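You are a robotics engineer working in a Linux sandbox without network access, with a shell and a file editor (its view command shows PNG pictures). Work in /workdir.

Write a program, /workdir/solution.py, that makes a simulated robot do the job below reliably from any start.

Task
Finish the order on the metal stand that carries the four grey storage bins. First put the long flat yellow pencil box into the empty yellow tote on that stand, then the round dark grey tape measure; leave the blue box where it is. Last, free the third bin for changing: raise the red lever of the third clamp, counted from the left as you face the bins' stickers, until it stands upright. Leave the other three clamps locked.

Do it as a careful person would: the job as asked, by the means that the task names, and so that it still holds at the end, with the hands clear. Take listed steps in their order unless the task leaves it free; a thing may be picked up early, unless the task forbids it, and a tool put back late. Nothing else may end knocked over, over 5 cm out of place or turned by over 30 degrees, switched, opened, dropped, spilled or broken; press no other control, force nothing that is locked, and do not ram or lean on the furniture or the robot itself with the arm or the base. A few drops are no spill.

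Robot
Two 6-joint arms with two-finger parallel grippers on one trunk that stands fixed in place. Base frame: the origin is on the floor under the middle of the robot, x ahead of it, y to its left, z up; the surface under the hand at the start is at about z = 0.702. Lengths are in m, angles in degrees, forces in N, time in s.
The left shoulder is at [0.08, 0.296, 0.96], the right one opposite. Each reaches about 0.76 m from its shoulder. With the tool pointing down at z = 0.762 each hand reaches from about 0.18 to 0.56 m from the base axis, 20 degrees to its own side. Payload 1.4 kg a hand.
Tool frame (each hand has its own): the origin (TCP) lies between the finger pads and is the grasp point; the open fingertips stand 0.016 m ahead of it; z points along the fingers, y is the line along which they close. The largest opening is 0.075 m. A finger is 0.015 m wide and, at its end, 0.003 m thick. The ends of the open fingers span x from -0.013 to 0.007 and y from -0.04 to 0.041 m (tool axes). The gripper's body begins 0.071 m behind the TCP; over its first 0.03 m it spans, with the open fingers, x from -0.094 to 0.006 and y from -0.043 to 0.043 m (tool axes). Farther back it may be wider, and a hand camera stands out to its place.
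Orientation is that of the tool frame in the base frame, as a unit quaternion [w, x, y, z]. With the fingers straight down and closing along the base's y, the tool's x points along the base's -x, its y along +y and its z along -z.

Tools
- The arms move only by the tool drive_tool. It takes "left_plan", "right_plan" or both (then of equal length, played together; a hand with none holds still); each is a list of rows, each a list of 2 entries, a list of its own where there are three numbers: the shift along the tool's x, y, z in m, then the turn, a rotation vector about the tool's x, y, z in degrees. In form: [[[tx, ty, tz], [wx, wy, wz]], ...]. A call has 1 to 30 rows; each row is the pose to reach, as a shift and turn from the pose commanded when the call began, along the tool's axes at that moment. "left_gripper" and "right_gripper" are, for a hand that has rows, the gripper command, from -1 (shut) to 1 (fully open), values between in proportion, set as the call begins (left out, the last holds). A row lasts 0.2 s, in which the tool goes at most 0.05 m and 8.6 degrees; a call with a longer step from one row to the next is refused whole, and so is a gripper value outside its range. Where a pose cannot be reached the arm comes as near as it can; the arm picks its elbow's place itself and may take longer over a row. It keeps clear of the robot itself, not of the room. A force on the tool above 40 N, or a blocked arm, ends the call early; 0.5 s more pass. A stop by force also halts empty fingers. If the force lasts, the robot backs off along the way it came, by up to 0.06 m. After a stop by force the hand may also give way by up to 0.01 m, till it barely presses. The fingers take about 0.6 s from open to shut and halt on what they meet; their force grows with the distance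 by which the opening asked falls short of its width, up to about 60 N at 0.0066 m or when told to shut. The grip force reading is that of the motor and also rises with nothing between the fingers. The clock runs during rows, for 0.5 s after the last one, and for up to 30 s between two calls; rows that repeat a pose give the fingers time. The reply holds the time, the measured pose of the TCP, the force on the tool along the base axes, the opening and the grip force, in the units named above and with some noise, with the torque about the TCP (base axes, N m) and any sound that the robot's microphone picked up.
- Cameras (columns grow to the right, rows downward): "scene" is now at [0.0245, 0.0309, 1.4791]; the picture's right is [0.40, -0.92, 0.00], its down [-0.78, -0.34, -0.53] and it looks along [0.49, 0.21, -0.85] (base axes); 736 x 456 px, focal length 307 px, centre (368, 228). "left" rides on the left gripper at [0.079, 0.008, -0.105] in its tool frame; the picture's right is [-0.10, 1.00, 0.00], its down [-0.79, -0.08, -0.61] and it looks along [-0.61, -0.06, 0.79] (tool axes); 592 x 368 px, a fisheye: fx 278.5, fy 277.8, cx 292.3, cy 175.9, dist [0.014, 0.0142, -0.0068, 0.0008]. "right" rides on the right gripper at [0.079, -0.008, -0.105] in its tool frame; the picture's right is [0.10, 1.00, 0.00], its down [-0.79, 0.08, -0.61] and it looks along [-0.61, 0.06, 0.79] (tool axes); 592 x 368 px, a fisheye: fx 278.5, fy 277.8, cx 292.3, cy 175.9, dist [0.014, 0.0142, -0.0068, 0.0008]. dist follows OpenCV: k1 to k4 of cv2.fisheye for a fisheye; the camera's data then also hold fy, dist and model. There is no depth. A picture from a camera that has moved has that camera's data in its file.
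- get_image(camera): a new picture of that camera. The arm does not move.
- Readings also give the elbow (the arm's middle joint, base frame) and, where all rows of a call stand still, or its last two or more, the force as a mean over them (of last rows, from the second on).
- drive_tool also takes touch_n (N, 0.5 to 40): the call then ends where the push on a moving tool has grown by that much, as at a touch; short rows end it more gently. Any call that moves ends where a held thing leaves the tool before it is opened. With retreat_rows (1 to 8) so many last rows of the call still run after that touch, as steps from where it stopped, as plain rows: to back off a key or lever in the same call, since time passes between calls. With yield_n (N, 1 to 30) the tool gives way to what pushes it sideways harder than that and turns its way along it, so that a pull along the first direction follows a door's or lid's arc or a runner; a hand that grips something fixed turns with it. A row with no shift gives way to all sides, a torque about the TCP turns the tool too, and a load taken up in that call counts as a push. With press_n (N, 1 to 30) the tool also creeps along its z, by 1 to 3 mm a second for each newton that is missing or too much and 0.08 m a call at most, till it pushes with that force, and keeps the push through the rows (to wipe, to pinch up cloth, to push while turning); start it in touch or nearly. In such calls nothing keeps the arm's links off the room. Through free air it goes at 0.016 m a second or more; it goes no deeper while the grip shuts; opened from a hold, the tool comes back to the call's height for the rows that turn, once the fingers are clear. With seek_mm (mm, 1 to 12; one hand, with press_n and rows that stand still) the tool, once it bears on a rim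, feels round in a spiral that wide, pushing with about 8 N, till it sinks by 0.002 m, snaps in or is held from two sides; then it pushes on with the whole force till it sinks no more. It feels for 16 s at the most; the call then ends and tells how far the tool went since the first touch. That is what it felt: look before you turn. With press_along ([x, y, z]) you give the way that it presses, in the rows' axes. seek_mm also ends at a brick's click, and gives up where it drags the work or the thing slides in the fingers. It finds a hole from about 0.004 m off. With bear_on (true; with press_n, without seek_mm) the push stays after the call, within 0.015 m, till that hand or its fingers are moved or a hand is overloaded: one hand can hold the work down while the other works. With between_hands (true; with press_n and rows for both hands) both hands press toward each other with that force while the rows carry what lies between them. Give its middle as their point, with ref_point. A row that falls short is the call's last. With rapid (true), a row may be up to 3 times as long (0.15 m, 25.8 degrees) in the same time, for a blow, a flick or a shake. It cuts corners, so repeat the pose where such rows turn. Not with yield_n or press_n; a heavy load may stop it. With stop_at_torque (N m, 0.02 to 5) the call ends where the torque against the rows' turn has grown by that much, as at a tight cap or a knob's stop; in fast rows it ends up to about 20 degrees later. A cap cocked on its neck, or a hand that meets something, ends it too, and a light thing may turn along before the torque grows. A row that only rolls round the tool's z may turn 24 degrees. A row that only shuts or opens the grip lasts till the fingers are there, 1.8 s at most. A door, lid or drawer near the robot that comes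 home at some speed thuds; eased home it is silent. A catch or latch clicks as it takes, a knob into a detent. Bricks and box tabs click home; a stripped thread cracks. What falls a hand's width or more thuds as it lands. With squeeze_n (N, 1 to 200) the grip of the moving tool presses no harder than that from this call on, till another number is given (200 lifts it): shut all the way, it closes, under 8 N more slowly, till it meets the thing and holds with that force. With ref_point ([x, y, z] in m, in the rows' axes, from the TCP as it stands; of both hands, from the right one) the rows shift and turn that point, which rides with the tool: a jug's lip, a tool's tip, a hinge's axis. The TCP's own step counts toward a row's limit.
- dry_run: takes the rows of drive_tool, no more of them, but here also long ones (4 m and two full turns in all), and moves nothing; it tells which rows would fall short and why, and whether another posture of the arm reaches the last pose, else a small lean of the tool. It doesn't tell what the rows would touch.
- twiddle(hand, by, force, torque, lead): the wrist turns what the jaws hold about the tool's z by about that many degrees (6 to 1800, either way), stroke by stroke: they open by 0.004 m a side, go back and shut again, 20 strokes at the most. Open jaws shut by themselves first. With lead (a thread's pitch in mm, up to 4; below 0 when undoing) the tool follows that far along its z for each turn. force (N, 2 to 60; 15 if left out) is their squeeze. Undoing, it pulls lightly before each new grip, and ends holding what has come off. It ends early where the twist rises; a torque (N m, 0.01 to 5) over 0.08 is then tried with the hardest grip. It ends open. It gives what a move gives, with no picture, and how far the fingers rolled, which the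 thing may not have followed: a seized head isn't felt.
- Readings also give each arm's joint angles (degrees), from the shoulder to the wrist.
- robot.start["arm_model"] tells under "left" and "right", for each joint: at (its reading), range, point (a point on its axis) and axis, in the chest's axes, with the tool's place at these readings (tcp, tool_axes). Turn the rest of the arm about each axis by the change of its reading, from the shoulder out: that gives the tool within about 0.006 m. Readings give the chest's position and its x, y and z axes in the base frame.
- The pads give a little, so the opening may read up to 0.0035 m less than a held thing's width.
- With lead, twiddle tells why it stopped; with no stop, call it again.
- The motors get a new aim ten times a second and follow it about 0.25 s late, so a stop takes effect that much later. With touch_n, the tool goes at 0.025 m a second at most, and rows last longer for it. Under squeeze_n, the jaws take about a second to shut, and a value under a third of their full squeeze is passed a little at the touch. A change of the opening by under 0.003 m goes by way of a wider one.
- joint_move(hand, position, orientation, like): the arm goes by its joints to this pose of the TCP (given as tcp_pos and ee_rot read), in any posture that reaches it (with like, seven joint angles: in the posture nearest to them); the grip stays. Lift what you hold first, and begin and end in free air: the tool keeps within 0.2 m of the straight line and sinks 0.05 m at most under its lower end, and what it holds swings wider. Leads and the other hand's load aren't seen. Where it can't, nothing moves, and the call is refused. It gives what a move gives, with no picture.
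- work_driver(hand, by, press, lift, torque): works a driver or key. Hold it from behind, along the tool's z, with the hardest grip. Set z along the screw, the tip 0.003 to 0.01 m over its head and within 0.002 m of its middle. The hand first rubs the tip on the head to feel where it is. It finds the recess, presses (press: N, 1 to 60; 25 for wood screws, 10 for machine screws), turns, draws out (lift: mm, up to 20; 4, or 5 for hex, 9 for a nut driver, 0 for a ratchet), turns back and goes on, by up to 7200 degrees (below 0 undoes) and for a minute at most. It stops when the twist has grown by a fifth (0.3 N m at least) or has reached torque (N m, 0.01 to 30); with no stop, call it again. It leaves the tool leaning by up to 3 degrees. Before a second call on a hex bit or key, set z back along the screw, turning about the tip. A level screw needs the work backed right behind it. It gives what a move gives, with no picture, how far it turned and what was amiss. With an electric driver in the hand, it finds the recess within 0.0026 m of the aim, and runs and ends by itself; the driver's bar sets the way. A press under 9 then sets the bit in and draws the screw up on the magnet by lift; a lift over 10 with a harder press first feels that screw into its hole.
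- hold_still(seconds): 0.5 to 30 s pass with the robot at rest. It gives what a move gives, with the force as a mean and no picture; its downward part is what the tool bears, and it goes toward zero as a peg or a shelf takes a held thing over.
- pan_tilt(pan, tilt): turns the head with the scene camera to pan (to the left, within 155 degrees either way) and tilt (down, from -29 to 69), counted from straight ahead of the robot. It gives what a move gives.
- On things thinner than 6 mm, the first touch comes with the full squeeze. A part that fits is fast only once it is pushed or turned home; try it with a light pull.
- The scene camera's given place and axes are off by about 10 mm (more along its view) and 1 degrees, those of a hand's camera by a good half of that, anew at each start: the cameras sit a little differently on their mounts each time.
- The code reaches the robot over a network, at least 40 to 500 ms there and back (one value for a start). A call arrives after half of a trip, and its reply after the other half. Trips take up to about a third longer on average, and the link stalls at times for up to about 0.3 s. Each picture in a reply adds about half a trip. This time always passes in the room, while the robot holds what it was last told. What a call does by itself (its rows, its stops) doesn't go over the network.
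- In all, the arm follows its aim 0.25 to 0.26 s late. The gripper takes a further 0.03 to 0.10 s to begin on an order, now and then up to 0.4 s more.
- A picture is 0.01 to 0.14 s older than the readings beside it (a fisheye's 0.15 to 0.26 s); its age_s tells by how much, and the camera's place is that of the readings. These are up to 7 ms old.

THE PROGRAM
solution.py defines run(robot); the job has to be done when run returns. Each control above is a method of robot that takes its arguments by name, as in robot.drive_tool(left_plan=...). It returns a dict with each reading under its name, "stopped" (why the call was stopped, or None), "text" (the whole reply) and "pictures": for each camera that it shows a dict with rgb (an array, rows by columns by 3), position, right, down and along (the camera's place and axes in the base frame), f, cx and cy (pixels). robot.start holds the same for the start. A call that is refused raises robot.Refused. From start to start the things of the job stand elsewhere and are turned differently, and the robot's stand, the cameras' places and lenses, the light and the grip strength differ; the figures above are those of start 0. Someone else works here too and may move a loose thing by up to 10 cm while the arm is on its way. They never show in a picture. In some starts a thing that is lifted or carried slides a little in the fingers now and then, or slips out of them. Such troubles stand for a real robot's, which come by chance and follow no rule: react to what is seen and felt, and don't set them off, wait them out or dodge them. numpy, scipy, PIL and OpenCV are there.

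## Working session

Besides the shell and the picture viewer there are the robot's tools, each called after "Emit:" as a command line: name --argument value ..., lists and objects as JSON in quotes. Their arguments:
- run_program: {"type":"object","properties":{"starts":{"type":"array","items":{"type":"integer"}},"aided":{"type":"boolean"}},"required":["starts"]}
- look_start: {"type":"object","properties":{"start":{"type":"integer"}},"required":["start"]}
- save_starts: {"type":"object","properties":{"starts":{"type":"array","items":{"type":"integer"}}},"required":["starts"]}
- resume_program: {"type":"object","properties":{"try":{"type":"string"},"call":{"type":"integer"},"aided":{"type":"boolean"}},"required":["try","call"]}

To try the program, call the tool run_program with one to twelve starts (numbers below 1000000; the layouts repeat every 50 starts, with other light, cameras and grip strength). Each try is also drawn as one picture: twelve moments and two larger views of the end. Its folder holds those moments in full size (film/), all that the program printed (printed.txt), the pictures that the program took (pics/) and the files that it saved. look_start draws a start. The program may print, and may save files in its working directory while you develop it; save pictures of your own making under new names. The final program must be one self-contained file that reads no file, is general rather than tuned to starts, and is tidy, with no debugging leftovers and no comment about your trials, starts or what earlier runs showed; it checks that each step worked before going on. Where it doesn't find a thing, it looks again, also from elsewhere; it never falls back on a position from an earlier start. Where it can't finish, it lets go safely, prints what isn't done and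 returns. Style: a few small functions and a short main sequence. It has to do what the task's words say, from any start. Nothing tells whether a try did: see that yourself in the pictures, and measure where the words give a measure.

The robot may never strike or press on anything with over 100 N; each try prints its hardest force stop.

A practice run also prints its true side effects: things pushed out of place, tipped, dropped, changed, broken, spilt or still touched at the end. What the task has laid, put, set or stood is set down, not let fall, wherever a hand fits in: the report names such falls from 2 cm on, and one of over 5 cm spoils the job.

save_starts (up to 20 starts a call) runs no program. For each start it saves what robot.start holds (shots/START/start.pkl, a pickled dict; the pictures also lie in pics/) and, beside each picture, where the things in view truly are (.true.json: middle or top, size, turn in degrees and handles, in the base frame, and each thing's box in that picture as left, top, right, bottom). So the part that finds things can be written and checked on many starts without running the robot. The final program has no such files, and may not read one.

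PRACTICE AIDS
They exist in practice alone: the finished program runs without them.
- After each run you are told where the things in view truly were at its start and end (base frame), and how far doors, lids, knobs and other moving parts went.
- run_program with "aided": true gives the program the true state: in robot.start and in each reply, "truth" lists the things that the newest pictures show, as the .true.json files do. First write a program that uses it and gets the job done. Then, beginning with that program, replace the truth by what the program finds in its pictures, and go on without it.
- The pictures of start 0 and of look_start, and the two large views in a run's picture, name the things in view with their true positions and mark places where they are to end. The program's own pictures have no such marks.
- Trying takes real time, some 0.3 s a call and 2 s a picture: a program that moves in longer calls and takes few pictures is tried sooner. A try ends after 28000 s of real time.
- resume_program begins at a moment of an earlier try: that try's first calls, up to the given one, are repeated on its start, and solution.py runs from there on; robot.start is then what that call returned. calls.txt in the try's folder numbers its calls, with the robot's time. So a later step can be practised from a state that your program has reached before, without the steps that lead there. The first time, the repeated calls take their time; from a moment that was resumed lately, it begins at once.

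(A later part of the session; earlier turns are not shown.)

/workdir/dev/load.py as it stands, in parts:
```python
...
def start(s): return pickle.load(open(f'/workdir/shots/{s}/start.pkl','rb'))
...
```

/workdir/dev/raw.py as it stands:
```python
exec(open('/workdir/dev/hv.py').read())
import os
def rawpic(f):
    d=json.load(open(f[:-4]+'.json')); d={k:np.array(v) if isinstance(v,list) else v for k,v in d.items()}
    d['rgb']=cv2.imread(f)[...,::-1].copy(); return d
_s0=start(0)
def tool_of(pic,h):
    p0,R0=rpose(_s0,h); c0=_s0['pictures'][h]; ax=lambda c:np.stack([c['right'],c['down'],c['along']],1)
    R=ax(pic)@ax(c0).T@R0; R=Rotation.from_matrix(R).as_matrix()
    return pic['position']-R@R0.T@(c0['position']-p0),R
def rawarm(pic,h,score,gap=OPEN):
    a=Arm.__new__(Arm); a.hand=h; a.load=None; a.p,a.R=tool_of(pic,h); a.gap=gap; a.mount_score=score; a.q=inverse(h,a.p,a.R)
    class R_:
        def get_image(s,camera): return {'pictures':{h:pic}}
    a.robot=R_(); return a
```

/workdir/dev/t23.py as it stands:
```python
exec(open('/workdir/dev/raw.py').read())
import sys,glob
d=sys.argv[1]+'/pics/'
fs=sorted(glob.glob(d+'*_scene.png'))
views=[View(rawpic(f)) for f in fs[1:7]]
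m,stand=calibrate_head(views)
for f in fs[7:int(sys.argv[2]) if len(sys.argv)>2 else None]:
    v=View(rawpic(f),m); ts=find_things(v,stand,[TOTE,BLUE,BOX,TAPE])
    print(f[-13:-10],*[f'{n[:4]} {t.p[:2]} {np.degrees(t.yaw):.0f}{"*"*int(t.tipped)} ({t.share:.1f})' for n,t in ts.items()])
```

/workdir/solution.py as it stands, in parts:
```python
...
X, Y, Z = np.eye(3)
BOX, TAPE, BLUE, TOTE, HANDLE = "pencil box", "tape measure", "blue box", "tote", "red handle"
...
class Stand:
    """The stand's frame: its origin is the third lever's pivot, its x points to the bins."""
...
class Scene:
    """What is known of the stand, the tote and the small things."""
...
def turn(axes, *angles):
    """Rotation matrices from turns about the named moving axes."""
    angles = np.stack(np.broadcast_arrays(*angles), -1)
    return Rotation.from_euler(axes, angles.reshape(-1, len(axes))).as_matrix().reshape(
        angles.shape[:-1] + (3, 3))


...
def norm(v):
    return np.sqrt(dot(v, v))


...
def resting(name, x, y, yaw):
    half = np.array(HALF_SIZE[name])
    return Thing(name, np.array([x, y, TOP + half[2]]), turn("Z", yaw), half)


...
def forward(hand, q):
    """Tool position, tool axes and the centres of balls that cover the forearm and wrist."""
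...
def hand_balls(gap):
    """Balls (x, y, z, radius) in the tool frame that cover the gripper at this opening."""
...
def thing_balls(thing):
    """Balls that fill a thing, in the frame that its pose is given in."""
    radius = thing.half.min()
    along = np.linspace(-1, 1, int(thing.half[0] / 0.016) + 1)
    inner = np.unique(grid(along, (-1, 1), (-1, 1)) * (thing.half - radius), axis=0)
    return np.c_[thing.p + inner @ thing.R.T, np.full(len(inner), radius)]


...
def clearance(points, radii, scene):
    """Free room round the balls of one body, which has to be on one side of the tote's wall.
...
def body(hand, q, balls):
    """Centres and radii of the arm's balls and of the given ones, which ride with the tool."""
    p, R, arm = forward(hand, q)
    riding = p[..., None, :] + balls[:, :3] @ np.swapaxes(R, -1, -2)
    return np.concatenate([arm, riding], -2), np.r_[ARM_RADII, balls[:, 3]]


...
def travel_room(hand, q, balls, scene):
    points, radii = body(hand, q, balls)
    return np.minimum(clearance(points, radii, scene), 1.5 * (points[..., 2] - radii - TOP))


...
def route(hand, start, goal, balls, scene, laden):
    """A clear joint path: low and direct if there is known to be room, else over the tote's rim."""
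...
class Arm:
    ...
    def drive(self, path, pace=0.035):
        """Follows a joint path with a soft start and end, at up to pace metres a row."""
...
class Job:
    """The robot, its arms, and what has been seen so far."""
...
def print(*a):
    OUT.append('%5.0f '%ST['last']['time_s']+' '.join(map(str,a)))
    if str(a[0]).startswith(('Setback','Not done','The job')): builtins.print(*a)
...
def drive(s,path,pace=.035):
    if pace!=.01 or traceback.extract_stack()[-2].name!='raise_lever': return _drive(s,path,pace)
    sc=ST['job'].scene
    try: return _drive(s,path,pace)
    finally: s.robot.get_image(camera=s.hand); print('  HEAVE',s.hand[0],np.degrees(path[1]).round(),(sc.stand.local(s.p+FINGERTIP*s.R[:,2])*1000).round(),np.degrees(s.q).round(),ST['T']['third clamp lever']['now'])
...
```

View /tmp/a.png

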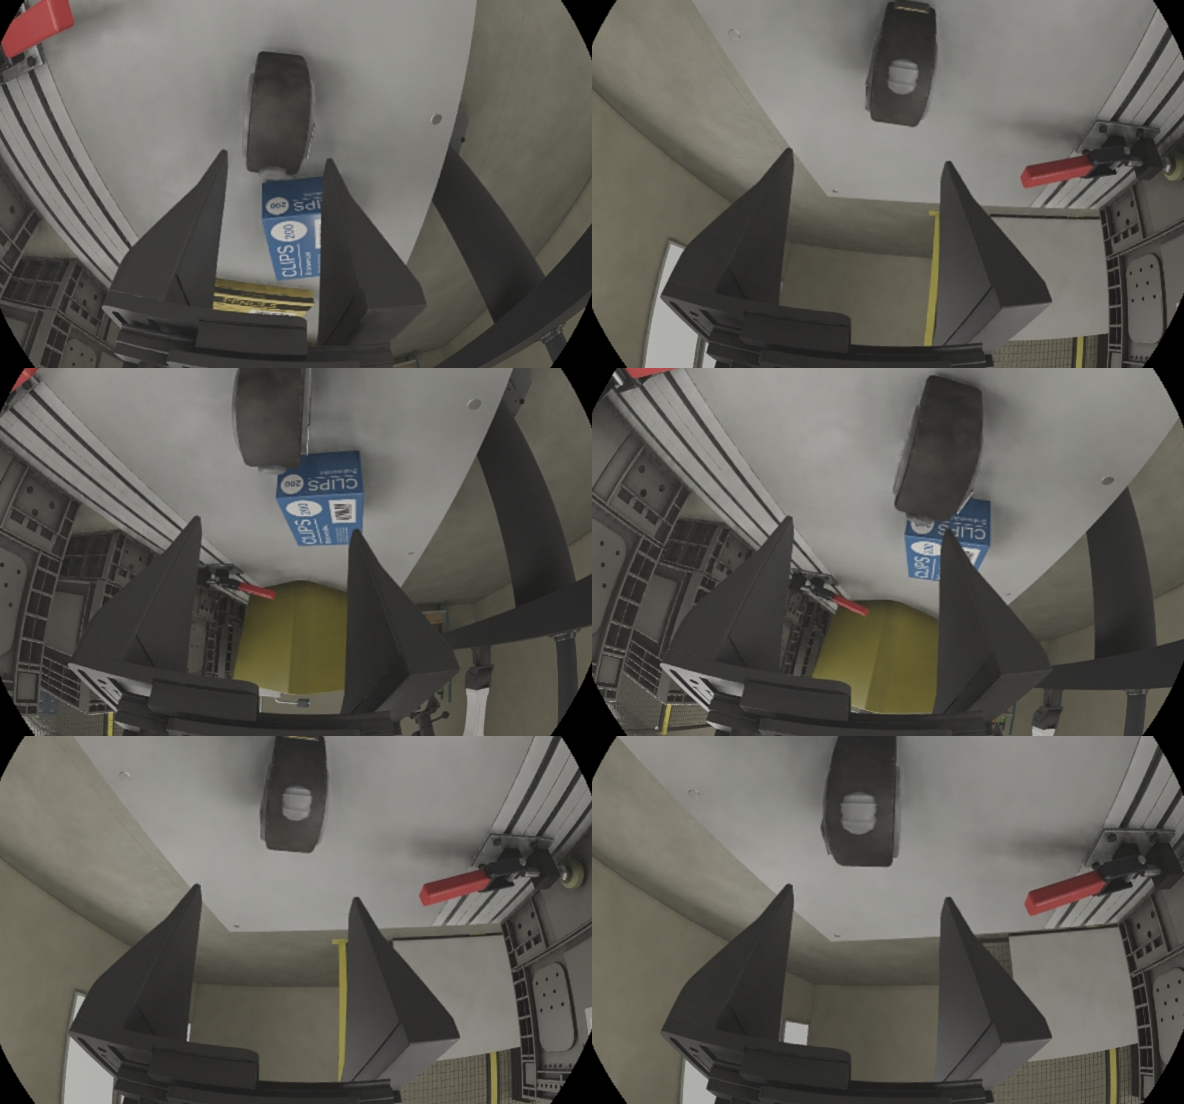

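View /workdir/runs/070_start381/film.png

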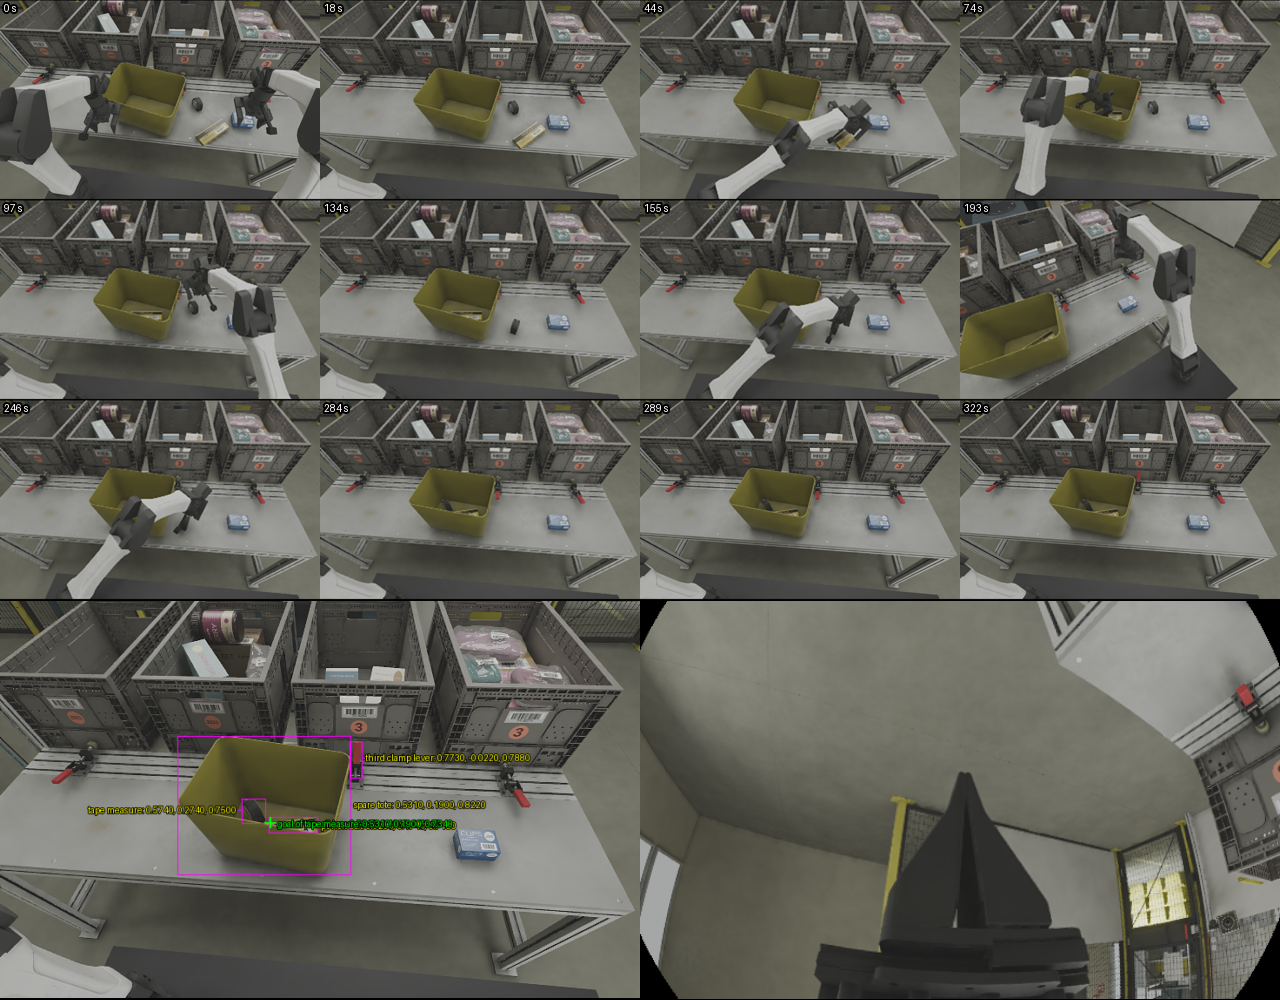

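Emit:
run_program --starts '[376,381]' --aided true

```text
start 376: the program ran to its end; ended at 398 s after 235 calls; force stops 1, the hardest at 40 N; side effects: none; picture: runs/071_start376/film.png
truly, at the start (base frame, m): pencil box middle [0.608, -0.222, 0.714], turned 156.0 degrees; spare tote middle [0.594, 0.139, 0.822], turned 35.0 degrees; tape measure middle [0.466, -0.153, 0.735], turned -64.0 degrees; third clamp lever middle [0.69, -0.122, 0.743], turned to -0.0 degrees (shut 0.0, open 100.0); stationery box middle [0.52, -0.38, 0.724], turned -90.0 degrees; fourth clamp lever middle [0.69, -0.606, 0.743], turned to -0.0 degrees (shut 0.0, open 100.0)
truly, at the end (base frame, m): pencil box middle [0.607, 0.121, 0.718], turned -43.0 degrees; spare tote middle [0.594, 0.139, 0.822], turned 35.0 degrees; tape measure middle [0.575, 0.245, 0.739], turned -103.0 degrees; third clamp lever middle [0.773, -0.122, 0.788], turned to 99.1 degrees (shut 0.0, open 100.0)
truly, parts that move: third clamp lever turns from 0 (shut) to 100 (open) degrees: -0 at the start, -0 to 99.1 on the way, 99.1 at the end; fourth clamp lever turns from 0 (shut) to 100 (open) degrees: -0 at the start, -0 to -0 on the way, -0 at the end; third clamp plunger slides from -1 (shut) to 24 (open) mm: 0.4 at the start, 0.4 to 21.7 on the way, 21.7 at the end; third clamp tip slides from 0 (shut) to 5 (open) mm: 2 at the start, -0 to 2 on the way, -0 at the end; fourth clamp plunger slides from -1 (shut) to 24 (open) mm: 0.4 at the start, 0.4 to 0.4 on the way, 0.4 at the end; fourth clamp tip slides from 0 (shut) to 5 (open) mm: 2 at the start, 2 to 2 on the way, 2 at the end
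Setback: stopped in row 1 (right hand): the force on the tool passed its limit at 40 N (the readings are from after the stop); the commanded pose is now the measured one
The job is done.

start 381: the program ran to its end; ended at 214 s after 143 calls; force stops 0; side effects: none; picture: runs/071_start381/film.png
truly, at the start (base frame, m): pencil box middle [0.437, -0.193, 0.714], turned -50.0 degrees; spare tote middle [0.522, 0.168, 0.822], turned -13.0 degrees; tape measure middle [0.601, -0.115, 0.735], turned 28.0 degrees; third clamp lever middle [0.69, -0.022, 0.743], turned to -0.0 degrees (shut 0.0, open 100.0); stationery box middle [0.52, -0.353, 0.724], turned -90.0 degrees; fourth clamp lever middle [0.69, -0.506, 0.743], turned to -0.0 degrees (shut 0.0, open 100.0)
truly, at the end (base frame, m): pencil box middle [0.524, 0.152, 0.718], turned -85.0 degrees; spare tote middle [0.522, 0.168, 0.822], turned -13.0 degrees; tape measure middle [0.462, 0.084, 0.739], turned -101.0 degrees; third clamp lever middle [0.773, -0.022, 0.788], turned to 99.1 degrees (shut 0.0, open 100.0)
truly, parts that move: third clamp lever turns from 0 (shut) to 100 (open) degrees: -0 at the start, -0 to 99.1 on the way, 99.1 at the end; fourth clamp lever turns from 0 (shut) to 100 (open) degrees: -0 at the start, -0 to -0 on the way, -0 at the end; third clamp tip slides from 0 (shut) to 5 (open) mm: 2 at the start, -0 to 2 on the way, -0 at the end; third clamp plunger slides from -1 (shut) to 24 (open) mm: 0.4 at the start, 0.4 to 21.7 on the way, 21.7 at the end; second clamp tip slides from 0 (shut) to 5 (open) mm: 2 at the start, 2 to 2 on the way, 2 at the end; fourth clamp plunger slides from -1 (shut) to 24 (open) mm: 0.4 at the start, 0.4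 to 0.4 on the way, 0.4 at the end; fourth clamp tip slides from 0 (shut) to 5 (open) mm: 2 at the start, 2 to 2 on the way, 2 at the end
The job is done.
```

```bash
cd /workdir && cat src/[a-e]_*.py > solution.py; grep -v anchor runs/071_start376/out.txt | cut -c1-200 | head -90; python3 - <<'E'
exec(open('/workdir/solution.py').read())
import pickle
np.set_printoptions(precision=3,suppress=True,linewidth=170)
PL=pickle.load(open('runs/071_start376/plays.pkl','rb'))
for i,p in enumerate(PL):
    if p['stop']:
        for x in PL[i-4:i+3]:
            print(x['t'],len(x['rows']),'aim',np.degrees(x['rows'][-1]).round(1),'q',np.degrees(x['q']).round(1),x['F'],bool(x['stop']),x['by'][-3:])
E
```

```text
   24 CAL 6 [-0.4  1.7  0. ] -0.09
   26 MOVE tape measure right cost 0.4 shift 0.0 lean 0 bank 0 from [ 0.463 -0.151] to [ 0.539 -0.52   0.702]  8s
   42   #7 r tape 0.75 d[5. 8. 1.] -3 true [0.466, -0.153, 0.735] -64.0 1
   45      settle pick -3/-2 2/0
   45   #8 r tape 0.80 d[ 4.  9. -0.] -1 true [0.466, -0.153, 0.735] -64.0 1
   50      settle pick 4/4 -1/-1 -1/-2 -1/-2
   52      settle pick 2/3 0/0
   53      settle pick 0/1
   56   gap 0.0322 grip 32.9 z 0.737 lag [1. 0. 4.]
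   59      load [-7. -3. -3.] tilt 6
   70      settle set_down -3/7 2/-5 3/-5 3/-5
   76   #10 r tape 0.73 d[ 15. -21.   8.] 1 true [0.532, -0.507, 0.735] 83.0 1
   84 MOVE pencil box right cost 7.3 shift 0.0 lean 21 bank 0 from [ 0.607 -0.221] to [ 0.46  -0.095  0.702]  5s
   96   #12 r penc 0.76 d[19.  3.  7.] -0 true [0.608, -0.222, 0.714] 156.0 0
  100    force [-31.3  -5.2   5.4] ['drive', 'drive', 'play', 'play']
  101    ! ['stopped in row 1 (right hand): the force on the tool passed its limit at 40 N (the readings are from after the stop); the commanded pose is now the measured one']
  101      settle pick 6/16 2/4
  104 Setback: stopped in row 1 (right hand): the force on the tool passed its limit at 40 N (the readings are from after the stop); the commanded pose is now the measured one
  112 MOVE pencil box right cost 7.4 shift 0.0 lean 28 bank 0 from [ 0.606 -0.222] to [ 0.46  -0.095  0.702]  5s
  125   #14 r penc 0.73 d[17.  2.  9.] 0 true [0.607, -0.223, 0.714] 156.0 0
  129      settle pick 2/1 1/0
  129   #15 r penc 0.72 d[13.  3.  6.] -0 true [0.607, -0.223, 0.714] 156.0 0
  133      settle pick -2/-2 -1/-6 -1/-6 0/-1
  137      settle pick 0/6 2/7 2/6 -1/-4
  140      settle pick 1/5 0/3
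  141   gap 0.0588 grip 20.3 z 0.729 lag [ 7.  0. 13.]
  145      load [17. -6.  4.] tilt 3
  154      settle set_down -3/8 2/-3 2/-2
  162   #17 r penc 0.71 d[ 5. 14.  3.] 0 true [0.461, -0.116, 0.714] -81.0 0
  171 MOVE pencil box left cost 3.5 shift 0.0 lean 28 bank 0 from [ 0.462 -0.115] to [0.606 0.12  0.707] TOTE 6s
  188   #19 l penc 0.73 d[-6. -6.  1.] 2 true [0.461, -0.116, 0.714] -81.0 0
  191      settle pick -0/2
  191   #20 l penc 0.73 d[-6. -4.  0.] 2 true [0.461, -0.116, 0.714] -81.0 0
  196      settle pick -1/-3 -2/-6 -1/-6 -2/-5
  200      settle pick 2/5 -1/-2 1/5 2/7
  201      settle pick 0/4
  203   gap 0.0593 grip 20.1 z 0.724 lag [ 1. -3.  7.]
  206      load [6. 3. 3.] tilt 3
  213      load [ 4. -2. -0.] tilt 14
  218      settle set_down -0/1
  228   #23 l penc 0.65 d[-1. -1. -1.] 2 true [0.607, 0.121, 0.718] -43.0 0
  243 MOVE tape measure right cost 8.8 shift 0.0 lean 28 bank 0 from [ 0.53  -0.504] to [ 0.44  -0.02   0.702]  2s
  251   #28 r tape 0.75 d[  5. -16.   3.] -10 true [0.532, -0.507, 0.735] 83.0 1
  257      settle pick -7/-7 -2/-3 -1/-7 -3/-4
  257   #29 r tape 0.81 d[ 10. -19.   5.] -5 true [0.532, -0.507, 0.735] 83.0 1
  260      settle pick 3/3 -0/-0
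  261      settle pick 1/4 -0/1
  265      settle pick 4/9 -4/-6 -0/-2
  268   gap 0.0324 grip 33.6 z 0.741 lag [-1.  2. -1.]
  271      load [15. -8. -6.] tilt 5
  280      settle set_down -1/7 1/-3 0/-1
  289   #31 r tape 0.63 d[ 5. 22.  8.] 0 true [0.445, -0.033, 0.735] -140.0 1
  299 MOVE tape measure left cost 2.3 shift 0.0 lean -28 bank 0 from [ 0.444 -0.031] to [0.574 0.248 0.707] TOTE 0s
  310   #34 l tape 0.81 d[-2.  3. -3.] 4 true [0.445, -0.033, 0.735] -140.0 1
  313      settle pick -1/-1
  313   #35 l tape 0.73 d[-2.  4. -3.] 2 true [0.445, -0.033, 0.735] -140.0 1
  318      settle pick -2/-6 -1/-6 -0/2 2/5
  322      settle pick 4/10 -1/-2 -1/-3 -0/-0
  324      settle pick 1/3
  326   gap 0.0318 grip 34.2 z 0.736 lag [-0. -1.  1.]
  330      load [ 2.  5. -3.] tilt 3
  336      load [ 0.  2. -7.] tilt 19
  344      settle set_down -0/-3 -1/-3 -3/-9 -3/-7
  350   #38 l tape 0.73 d[-1.  5.  5.] 2 true [0.575, 0.245, 0.739] -103.0 1
  369   gap 0.0002 grip 12.2 z 1.044 lag [ 0.  0. -2.]
  375   #43 r red  0.86 at [ 0.669 -0.12   0.763] -0 up 0.14
  375   HANDLE [ 5.  4. 10.] -4 true -0.0
  378      settle raise_lever -0/-0
  382   HEAVE r [  4.  78.  59. -17.  47.  52.] [-76.  18. 120.] [  2.  77.  50. -15.  61.  55.] 99.1
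  387   HEAVE r [  3.  80.  50. -16.  50.  57.] [13.  9. 99.] [  4.  86.  37. -22.  35.  53.] 99.1
  389   #46 r red  0.86 at [ 0.76  -0.123  0.808] 135 up 1.00
  389   HANDLE [ 24. -19.  60.] 81 true 99.1
  398 The job is done.
90.8 1 aim [-70.1   5.   85.   65.    0.    0. ] q [-70.1   5.7  84.6  65.4   0.2  -0.4] [0.5, -2.4, 0.4] False [('pick', 1184), ('jaws', 1381), ('jaws', 1002)]
96.3 23 aim [  9.3  67.9  43.4  51.1 -11.7  32.6] q [  9.3  67.3  43.5  51.2 -11.6  32.3] [-11.2, -2.8, 0.7] False [('travel', 984), ('drive', 1394), ('drive', 977)]
99.3 5 aim [  9.2  78.2  28.6  54.9 -11.5  32. ] q [  9.2  75.3  30.2  52.8 -11.5  32.3] [-12.5, -2.9, 3.6] False [('d', 1387), ('drive', 1394), ('drive', 977)]
100.2 1 aim [  9.2  79.3  27.2  56.6 -11.4  31.4] q [  9.1  77.1  29.   54.2 -11.4  32. ] [-31.3, -5.2, 5.4] False [('d', 1387), ('drive', 1394), ('drive', 977)]
101.3 1 aim [  9.2  79.3  27.1  56.6 -11.4  31.2] q [  9.1  77.5  32.6  53.8 -11.3  32. ] [14.3, 3.2, -2.1] True [('d', 1387), ('drive', 1394), ('drive', 977)]
102.2 1 aim [  9.1  77.5  32.6  53.8 -11.3  32. ] q [  9.1  77.2  32.8  53.2 -11.3  32. ] [13.4, 3.6, -2.9] False [('give_up', 1226), ('jaws', 1381), ('jaws', 1002)]
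104.1 6 aim [  9.1  71.2  31.3  59.8 -11.3  32. ] q [  9.1  71.4  30.8  59.9 -11.4  32.1] [14.8, 2.3, -1.3] False [('rise', 999), ('drive', 1394), ('drive', 977)]
```

```bash
cd /workdir && awk '$2>140 && $2<260 {printf "%s:%s:%s  ", $1,$2,substr($4,1,5)}' runs/070_start381/calls.txt; echo; ls runs/070_start381/pics | grep png | tr '\n' ' '; echo; python3 dev/t23.py runs/070_start381 | cut -c1-150; grep -E "MOVE|settle set_down|load" runs/071_start381/out.txt
```

```text
100:142.0:drive  101:146.2:drive  102:146.2:get_i  103:148.7:drive  104:149.4:drive  105:149.5:get_i  106:150.7:drive  107:151.5:drive  108:152.3:drive  109:153.0:drive  110:153.8:drive  111:154.6:drive  112:155.3:drive  113:156.9:drive  114:157.7:drive  115:159.6:drive  116:161.4:drive  117:162.4:pan_t  118:162.5:get_i  119:167.4:drive  120:168.5:pan_t  121:168.6:get_i  122:169.6:drive  123:174.1:drive  124:174.9:joint  125:175.9:pan_t  126:176.0:get_i  127:177.3:pan_t  128:177.3:get_i  129:179.2:pan_t  130:179.2:get_i  131:184.1:drive  132:188.0:drive  133:188.2:get_i  134:192.7:drive  135:196.6:drive  136:197.4:joint  137:202.1:pan_t  138:202.2:get_i  139:206.5:drive  140:210.4:drive  141:211.8:drive  142:213.2:drive  143:213.9:drive  144:214.8:drive  145:216.8:drive  146:218.0:drive  147:219.7:drive  148:224.2:drive  149:227.9:drive  150:228.7:joint  151:229.8:pan_t  152:229.8:get_i  153:231.1:pan_t  154:231.2:get_i  155:234.6:drive  156:239.1:drive  157:243.0:drive  158:243.1:get_i  159:245.7:drive  160:246.4:drive  161:247.2:drive  162:247.9:drive  163:248.0:get_i  164:249.3:drive  165:250.0:drive  166:250.8:drive  167:251.6:drive  168:252.3:drive  169:253.1:drive  170:254.7:drive  171:256.6:drive  172:258.4:drive  173:259.4:pan_t  174:259.5:get_i  
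000_left.png 000_right.png 000_scene.png 008_scene.png 010_scene.png 012_scene.png 014_scene.png 016_scene.png 018_scene.png 020_scene.png 026_left.png 032_left.png 043_scene.png 047_scene.png 060_left.png 065_scene.png 067_scene.png 069_scene.png 071_scene.png 075_right.png 078_right.png 092_scene.png 107_right.png 112_scene.png 114_scene.png 119_left.png 122_left.png 136_scene.png 139_scene.png 144_scene.png 146_scene.png 148_scene.png 151_right.png 157_scene.png 173_scene.png 175_scene.png 179_left.png 185_left.png 197_scene.png 200_scene.png 211_left.png 216_scene.png 218_scene.png 220_scene.png 222_scene.png 225_right.png 232_right.png 
020 tote [0.518 0.167] -13 (0.6) blue [ 0.517 -0.354] -89 (0.9) penc [ 0.436 -0.194] -50 (0.9) tape [ 0.597 -0.116] 27 (0.8)
043 tote [0.52  0.167] -12 (0.5) blue [ 0.517 -0.355] -90 (0.8) penc [ 0.374 -0.126] -54* (0.4)
047 tote [0.517 0.166] -13 (0.5) blue [ 0.517 -0.354] -90 (0.9) tape [ 0.597 -0.116] 27 (0.8)
065 tote [0.518 0.167] -13 (0.6) blue [ 0.517 -0.354] -89 (0.9) tape [ 0.597 -0.116] 27 (0.8)
067 tote [0.518 0.167] -13 (0.6) blue [ 0.517 -0.354] -89 (0.9) tape [ 0.597 -0.116] 27 (0.8)
069 tote [0.518 0.167] -13 (0.6) blue [ 0.517 -0.354] -89 (0.9) tape [ 0.597 -0.116] 27 (0.8)
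071 tote [0.518 0.167] -13 (0.6) blue [ 0.517 -0.354] -89 (0.9) tape [ 0.597 -0.116] 26 (0.8)
092 tote [0.518 0.167] -13 (0.6)
112 tote [0.518 0.167] -13 (0.6) blue [ 0.517 -0.354] -90 (0.9) tape [ 0.471 -0.121] -20 (1.0)
114 tote [0.518 0.167] -13 (0.6) blue [ 0.517 -0.354] -89 (0.9) tape [ 0.471 -0.121] -20 (1.0)
136 tote [0.52  0.167] -12 (0.5) blue [ 0.517 -0.354] -90 (0.9) tape [ 0.524 -0.158] -12 (0.5)
139 tote [0.526 0.186] -8 (0.4) blue [ 0.517 -0.354] -89 (0.9) tape [0.692 0.707] 60 (0.5)
144 tote [0.527 0.19 ] -8 (0.6) blue [ 0.517 -0.354] -90 (0.9) tape [0.672 0.644] 32 (0.7)
146 tote [0.527 0.19 ] -8 (0.6) blue [ 0.517 -0.354] -89 (0.9) tape [0.672 0.644] 32 (0.7)
148 tote [0.526 0.189] -7 (0.5) blue [ 0.517 -0.354] 90 (0.8)
157 tote [0.527 0.19 ] -8 (0.6) blue [ 0.517 -0.354] -89 (0.9) tape [0.666 0.639] 32 (0.7)
173 tote [0.527 0.188] -8 (0.6) blue [ 0.517 -0.354] -90 (0.9) tape [ 0.491 -0.068] -16 (0.9)
175 tote [0.527 0.188] -8 (0.6) blue [ 0.517 -0.354] -89 (0.9) tape [ 0.491 -0.068] -16 (0.9)
197 tote [0.528 0.19 ] -8 (0.5) blue [ 0.517 -0.354] -89 (0.9) tape [ 0.532 -0.105] -26 (0.6)
200 tote [0.528 0.187] -8 (0.5) blue [ 0.517 -0.354] -89 (0.9) tape [0.684 0.717] 65 (0.5)
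216 tote [0.527 0.188] -8 (0.6) blue [ 0.517 -0.354] -90 (0.9)
218 tote [0.527 0.188] -8 (0.6) blue [ 0.517 -0.354] -90 (0.9)
220 tote [0.527 0.188] -8 (0.6) blue [ 0.517 -0.354] -89 (0.9)
222 tote [0.527 0.188] -8 (0.6) blue [ 0.517 -0.354] -90 (0.9)
   24 MOVE pencil box left cost 4.8 shift 0.0 lean 35 bank 0 from [ 0.436 -0.193] to [0.527 0.14  0.707] TOTE 4s
   49      load [17.  7. -1.] tilt 2
   57      load [15. -5. -0.] tilt 4
   62      settle set_down 0/-1
   83 MOVE tape measure right cost 7.7 shift 0.0 lean 28 bank 0 from [ 0.597 -0.114] to [ 0.479 -0.122  0.702]  2s
  108      load [22. -1. 18.] tilt 1
  113      settle set_down 3/12 0/1
  128 MOVE tape measure left cost 2.8 shift 0.0 lean 35 bank 0 from [ 0.47  -0.119] to [0.466 0.077 0.707] TOTE 0s
  151      load [8. 8. 9.] tilt 4
  157      load [10. -4.  2.] tilt 2
  162      settle set_down 0/1
```

```bash
cd /workdir && python3 - <<'E'
import cv2,numpy as np,json
d='runs/070_start381/pics/'
ims=[cv2.resize(cv2.imread(d+n+'.png')[40:360,160:560],None,fx=1.5,fy=1.5) for n in ['136_scene','139_scene','197_scene','200_scene']]
cv2.imwrite('/tmp/a.png',np.vstack([np.hstack(ims[i:i+2]) for i in (0,2)]))
E
python3 - <<'E'
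exec(open('/workdir/solution.py').read())
import pickle
np.set_printoptions(precision=3,suppress=True,linewidth=170)
PL=pickle.load(open('/workdir/runs/071_start381/plays.pkl','rb'))
sc=Scene(Stand(0.7665,-0.022,0),resting(TOTE,0.522,0.168,np.radians(-13)))
for p in PL:
    if 150<p['t']<162 and len(p['rows'])>5:
        R=turn('Y',np.pi+np.radians(35)); load=replace(resting(TAPE,0,0,0),p=-0.005*Z@R,R=R.T)
        balls=np.vstack([hand_balls(.032),thing_balls(load)])
        pts,r=body(p['hand'],p['rows'],balls); c=clearance(pts,r,sc)
        print(p['t'])
        for q,cc,pp in zip(p['rows'],c,forward(p['hand'],p['rows'])[0]): print(np.degrees(q).round(),pp,(cc[:8].min()*1000).round(),cc[:8].argmin(),(cc[8:23].min()*1000).round(),cc[8:23].argmin(),(cc[23:].min()*1000).round())
E
```

```text
155.6
[-49.  63.  49.  36.  16. -24.] [ 0.478 -0.128  0.82 ] 86.0 5 80.0 14 114.0
[-48.  62.  48.  34.  16. -22.] [ 0.493 -0.129  0.837] 86.0 5 76.0 14 111.0
[-46.  61.  47.  32.  15. -18.] [ 0.513 -0.131  0.863] 90.0 5 69.0 14 105.0
[-46.  59.  46.  30.  13. -13.] [ 0.526 -0.136  0.895] 103.0 5 65.0 0 104.0
[-45.  57.  44.  29.  11.  -9.] [ 0.532 -0.143  0.927] 122.0 5 58.0 0 106.0
[-45.  55.  43.  28.   9.  -5.] [ 0.535 -0.149  0.96 ] 142.0 5 54.0 0 109.0
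[-45.  53.  42.  28.   7.   0.] [ 0.539 -0.149  0.993] 162.0 5 53.0 0 111.0
[-43.  50.  42.  28.   4.   6.] [ 0.55  -0.137  1.021] 176.0 5 52.0 0 106.0
[-41.  48.  42.  30.   1.  15.] [ 0.56  -0.114  1.038] 185.0 5 59.0 0 95.0
[-38.  47.  41.  34.  -3.  23.] [ 0.566 -0.087  1.047] 195.0 5 82.0 0 84.0
[-35.  45.  41.  39.  -8.  31.] [ 0.568 -0.062  1.053] 203.0 5 109.0 0 80.0
[-33.  44.  41.  43. -13.  39.] [ 0.568 -0.039  1.056] 212.0 5 103.0 5 82.0
[-30.  42.  42.  48. -18.  47.] [ 0.564 -0.017  1.059] 223.0 5 101.0 5 81.0
[-28.  41.  42.  54. -23.  56.] [0.554 0.005 1.06 ] 234.0 5 102.0 5 81.0
[-25.  39.  42.  62. -28.  64.] [0.539 0.032 1.058] 242.0 5 104.0 5 83.0
[-22.  37.  43.  70. -31.  73.] [0.523 0.061 1.058] 243.0 5 116.0 5 93.0
[-21.  36.  45.  77. -33.  78.] [0.496 0.073 1.044] 233.0 5 109.0 5 84.0
[-21.  36.  47.  81. -34.  79.] [0.476 0.075 1.036] 225.0 5 102.0 5 76.0
[-21.  36.  47.  83. -35.  80.] [0.466 0.077 1.032] 222.0 5 99.0 5 72.0
160.2
[-21.  36.  48.  81. -34.  80.] [0.476 0.08  1.031] 222.0 5 101.0 5 75.0
[-20.  36.  48.  78. -33.  82.] [0.496 0.088 1.029] 221.0 5 108.0 5 84.0
[-18.  37.  50.  72. -31.  83.] [0.523 0.097 1.017] 212.0 5 108.0 10 90.0
[-18.  39.  54.  67. -30.  83.] [0.535 0.102 0.988] 191.0 5 82.0 10 72.0
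[-17.  40.  58.  63. -30.  83.] [0.536 0.106 0.956] 167.0 5 71.0 10 69.0
[-17.  41.  63.  59. -30.  82.] [0.535 0.108 0.924] 138.0 6 69.0 10 68.0
[-17.  43.  68.  54. -29.  82.] [0.534 0.11  0.892] 108.0 6 68.0 14 68.0
[-17.  44.  72.  49. -29.  82.] [0.53  0.111 0.86 ] 82.0 6 68.0 14 69.0
[-18.  45.  76.  47. -30.  82.] [0.515 0.109 0.833] 65.0 6 65.0 8 63.0
[-19.  46.  78.  47. -32.  81.] [0.491 0.092 0.819] 60.0 6 47.0 8 41.0
[-21.  46.  80.  47. -34.  80.] [0.475 0.082 0.81 ] 60.0 5 36.0 8 26.0
[-21.  47.  81.  47. -35.  80.] [0.466 0.077 0.805] 56.0 5 30.0 8 19.0
```

View /tmp/a.png

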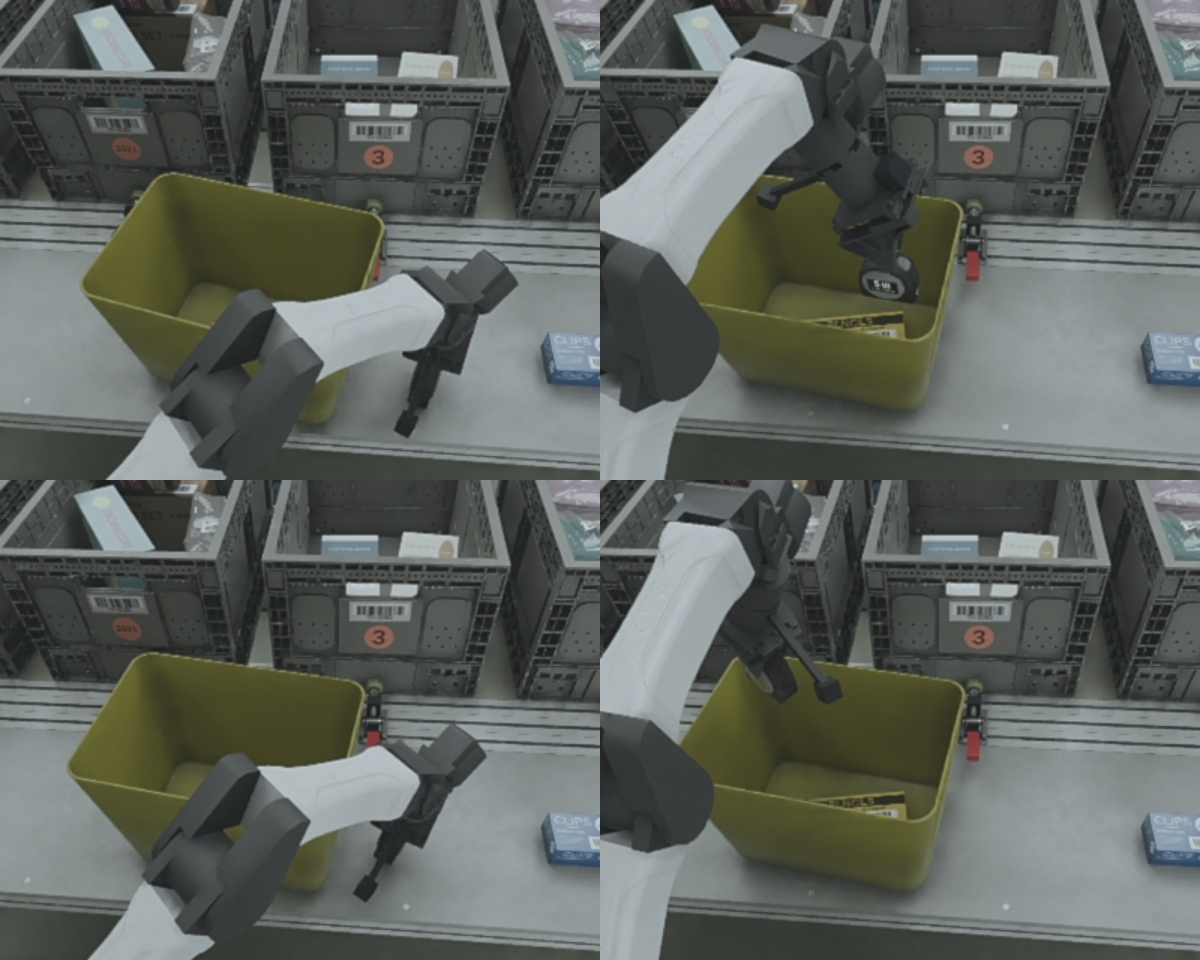

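```bash
cd /workdir && cat src/[a-e]_*.py > solution.py && cat >> solution.py <<'E'

def run(robot):
    np.set_printoptions(precision=3,suppress=True,linewidth=170)
    robot.start.setdefault('pictures',{})
    for c in ('left','right'): robot.start['pictures'][c]=robot.get_image(camera=c)['pictures'][c]
    job=Job(robot); arm=job.arms['left']
    print(np.degrees(arm.q),arm.p,arm.gap)
    sc=Scene(Stand(0.7665,-0.022,0),resting(TOTE,0.518,0.167,np.radians(-13)))
    R=turn('Y',np.pi+np.radians(35)); arm.load=replace(resting(TAPE,0,0,0),p=-0.005*Z@R,R=R.T)
    goal=np.radians([-21,36,47,83,-35,80])
    path=route('left',arm.aim,goal,arm.balls(),sc,True)
    for part in [path[:1]]+np.array_split(path,8):
        arm.drive(part)
        T={t['name']:t for t in robot.get_image(camera='scene')['truth']+robot.get_image(camera='left')['truth']}
        room=travel_room('left',part,arm.balls(),sc)
        print(arm.p,np.degrees(arm.q).round(),'room %.3f'%room.min(),room.min(0).argmin(),T['spare tote']['centre'],(T[TAPE]['centre']-arm.p)@arm.R)
E
```

```text
(no output)
```

Emit:
resume_program --try "070_start381" --call 118 --aided true

```text
start 381: the program ran to its end; ended at 178 s after 29 calls; force stops 0; side effects: tape measure is still touched; picture: runs/072_start381/film.png
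truly, at the start (base frame, m): pencil box middle [0.437, -0.193, 0.714], turned -50.0 degrees; spare tote middle [0.522, 0.168, 0.822], turned -13.0 degrees; tape measure middle [0.601, -0.115, 0.735], turned 28.0 degrees; third clamp lever middle [0.69, -0.022, 0.743], turned to -0.0 degrees (shut 0.0, open 100.0); stationery box middle [0.52, -0.353, 0.724], turned -90.0 degrees; fourth clamp lever middle [0.69, -0.506, 0.743], turned to -0.0 degrees (shut 0.0, open 100.0)
truly, at the end (base frame, m): pencil box middle [0.527, 0.156, 0.718], turned -84.0 degrees; spare tote middle [0.524, 0.172, 0.822], turned -12.0 degrees; tape measure middle [0.47, 0.086, 0.976], turned -100.0 degrees; third clamp lever middle [0.69, -0.022, 0.743], turned to -0.0 degrees (shut 0.0, open 100.0)
truly, parts that move: third clamp lever turns from 0 (shut) to 100 (open) degrees: -0 at the start, -0 to -0 on the way, -0 at the end; fourth clamp lever turns from 0 (shut) to 100 (open) degrees: -0 at the start, -0 to -0 on the way, -0 at the end; third clamp tip slides from 0 (shut) to 5 (open) mm: 2 at the start, 2 to 2 on the way, 2 at the end; second clamp tip slides from 0 (shut) to 5 (open) mm: 2 at the start, 2 to 2 on the way, 2 at the end; third clamp plunger slides from -1 (shut) to 24 (open) mm: 0.4 at the start, 0.4 to 0.4 on the way, 0.4 at the end
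[-49.167  63.46   53.651  34.507  16.849 -25.442] [ 0.462 -0.119  0.791] 0.0318
[ 0.462 -0.119  0.791] [-49.  63.  54.  35.  17. -25.] room 0.019 29 [0.522, 0.168, 0.822] [0.031 0.009 0.042]
[ 0.542 -0.119  0.95 ] [-43.  54.  45.  32.  11. -14.] room 0.019 29 [0.522, 0.168, 0.822] [0.039 0.004 0.042]
[ 0.549 -0.092  1.002] [-40.  49.  42.  37.   4.   1.] room 0.051 8 [0.522, 0.168, 0.822] [0.039 0.    0.041]
[ 0.551 -0.06   1.028] [-36.  45.  43.  42.  -4.  16.] room 0.055 30 [0.522, 0.168, 0.822] [ 0.039 -0.002  0.041]
[ 0.557 -0.022  1.045] [-32.  42.  43.  46. -11.  30.] room 0.053 30 [0.524, 0.172, 0.822] [ 0.039 -0.003  0.042]
[0.553 0.019 1.044] [-28.  40.  44.  54. -16.  45.] room 0.054 29 [0.524, 0.172, 0.822] [ 0.036 -0.007  0.042]
[0.548 0.053 1.047] [-24.  38.  45.  60. -22.  59.] room 0.054 29 [0.524, 0.172, 0.822] [ 0.034 -0.008  0.042]
[0.525 0.079 1.038] [-21.  37.  46.  69. -28.  73.] room 0.054 29 [0.524, 0.172, 0.822] [ 0.032 -0.009  0.042]
[0.47  0.083 1.027] [-21.  36.  48.  82. -35.  80.] room 0.037 29 [0.524, 0.172, 0.822] [ 0.032 -0.007  0.039]
```

```bash
cd /workdir && cat src/[a-e]_*.py > solution.py; python3 - <<'E'
exec(open('/workdir/solution.py').read())
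import pickle,glob
np.set_printoptions(precision=3,suppress=True,linewidth=170)
E_,F_=[],[]
for f in sorted(glob.glob('runs/*/plays.pkl')):
    PL=pickle.load(open(f,'rb'))
    for p in PL:
        by=[b[0] for b in p['by']]
        if p['stop'] and 'force' in str(p['stop']): print(f[5:-10],p['t'],'elbow q0 %.0f aim min %.0f'%(np.degrees(p['q0'][2]),np.degrees(p['rows'][:,2].min())),by[:3])
        elif 'settle' in by or 'travel' in by or 'rise' in by: E_.append(np.degrees(p['q'][2])); F_.append(norm(np.array(p['F'])))
E_,F_=np.array(E_),np.array(F_)
for a in (20,26,29,32,35,38,41,45,50):
    m=(E_>=a)&(E_<a+3+3*(a==20))
    if m.any(): print(a,m.sum(),np.percentile(F_[m],[50,90,100]))
E
cat dev/stress.py | head -60
```

```text
064_start280 508.1 elbow q0 91 aim min 76 ['<module>', 'run', 'run']
071_start376 101.3 elbow q0 29 aim min 27 ['settle', 'settle', 'd']
20 1 [4.106 4.106 4.106]
26 11 [ 7.367 12.923 15.194]
29 44 [ 8.312 14.039 32.185]
32 15 [ 7.933 14.009 14.435]
35 10 [ 5.296 11.86  13.982]
38 17 [ 6.053 11.508 13.088]
41 28 [ 3.965 10.991 15.098]
45 24 [ 5.454 10.499 13.845]
50 49 [ 7.176 14.073 14.819]
import os; os.environ['OMP_NUM_THREADS']='1'; os.environ['OPENBLAS_NUM_THREADS']='1'
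exec(open('/workdir/dev/load.py').read())
from multiprocessing import Pool
MODE=sys.argv[3] if len(sys.argv)>3 else ''
def restand(sc,new):
    f=lambda t:replace(t,p=new.at(sc.stand.local(t.p)),R=new.R@sc.stand.R.T@t.R)
    return Scene(new,f(sc.tote),{n:f(t) for n,t in sc.items.items()})
def make(k):
    rng=np.random.default_rng(k); sc=true_scene(k%50)
    if sc.stand is None or len(sc.items)<3: return None
    if MODE=='yaw': sc=restand(sc,Stand(.479,-.511,-np.pi/4))
    if MODE=='yaw+': sc=restand(sc,Stand(.7,.3,np.pi/4))
    if k>=50:
        n=[BOX,TAPE,TAPE][rng.integers(3)]
        for _ in range(200):
            t=sc.items[n]; a=rng.uniform(0,6.3); half=t.half
            if n==TAPE and rng.random()<.4: half=half[[0,2,1]]
            t=Thing(n,np.r_[t.p[:2]+rng.uniform(.03,.1)*np.array([np.cos(a),np.sin(a)]),TOP+half[2]],turn('Z',t.yaw+rng.normal()*.7),half)
            b=thing_balls(t)
            if clearance(b[:,:3],b[:,3],sc.without(n)).min()>.02 and not sc.in_tote(t.p) and sc.stand.from_edge(b[:,:3]).min()>.02: sc.items[n]=t; break
    return sc
def sim(k):
    sc=make(k); log=[]; worst=[1,'']; edge=[1]
    if not sc: return k,'skip',[],worst,edge
    rest={h:resting_posture(h,np.degrees(sc.stand.yaw)*SIDE[h]) for h in SIDE}
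    def go(h,a,b,balls,tag):
        path=route(h,a,b,balls,sc,'carry' in tag); r=travel_room(h,path,balls,sc).min()
        if r<worst[0]: worst[:]=round(r,3),tag
        if 'carry' in tag and tag[-1]=='t': edge[0]=min(edge[0],round(sc.stand.from_edge(forward(h,path)[0]).min(),3))
        return b
    try:
        for name,later in((BOX,TAPE),(TAPE,None)):
            while not sc.in_tote(sc.items[name].p):
                if len(log)>7: raise Setback('loop')
                m=plan_move(name,sc,later); h=m.hand; t=m.thing; log.append('%s%s%s%.0f'%(t.name[0],'*'*int(t.tipped),h[0],m.cost))
                if not np.isfinite(m.cost): raise Setback('push')
                if not sc.in_tote(m.goal): log[-1]+='(%.2f,%.2f)'%(sc.stand.from_edge(m.goal[:3]),sc.stand.local(m.goal[:3])[1])
                p,R=m.pose(m.origin); top=(t.p[2]+t.half[2]+tips_below(R,OPEN)-p[2])*Z
                go(h,rest[h],reach(h,p+top+.04*Z,R),hand_balls(OPEN),'app')
                a=Arm.__new__(Arm); a.gap=2*t.half[1]; a.load=replace(sc.items.pop(t.name),p=-m.grip_p[0]@m.grip_R[0],R=m.grip_R[0].T)
                q=reach(h,p+.06*Z,R); p,R=m.pose(m.goal)
                for z in [CRUISE,p[2]+.06][not sc.in_tote(m.goal):]: q=go(h,q,reach(h,np.r_[p[:2],z],R),a.balls(),'carry%.1f'%z+t.name[0])
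                sc.items[t.name]=replace(t,p=m.goal[:3]+t.half[2]*Z,R=turn('Z',m.goal[3]))
                go(h,reach(h,p+.07*Z,R),rest[h],hand_balls(release_gap(t)),'back')
        st={h:plan_stroke(h,sc,0) for h in SIDE}; h=min(st,key=lambda h:st[h][1]); log.append('L%s%.0f'%(h[0],st[h][1]))
        if st[h][0] is None: raise Setback('lever')
        go(h,rest[h],climb(h,st[h][0][0],TOP+.12)[-1],hand_balls(0),'lev')
        go(h,shifted(h,st[h][0][-1],-.06*forward(h,st[h][0][-1])[1][:,2]),rest[h],hand_balls(0),'levback')
        return k,'ok',log,worst,edge
    except Setback as e: return k,str(e),log,worst,edge
if __name__=='__main__':
    R=Pool(2).map(sim,range(int(sys.argv[1]),int(sys.argv[2])),1)
    print(sum(r[1]=='ok' for r in R),'ok of',sum(r[1]!='skip' for r in R))
    for k,res,log,w,e in R:
        if res!='skip': print(k,res,*log,*w,'edge',*e)
```

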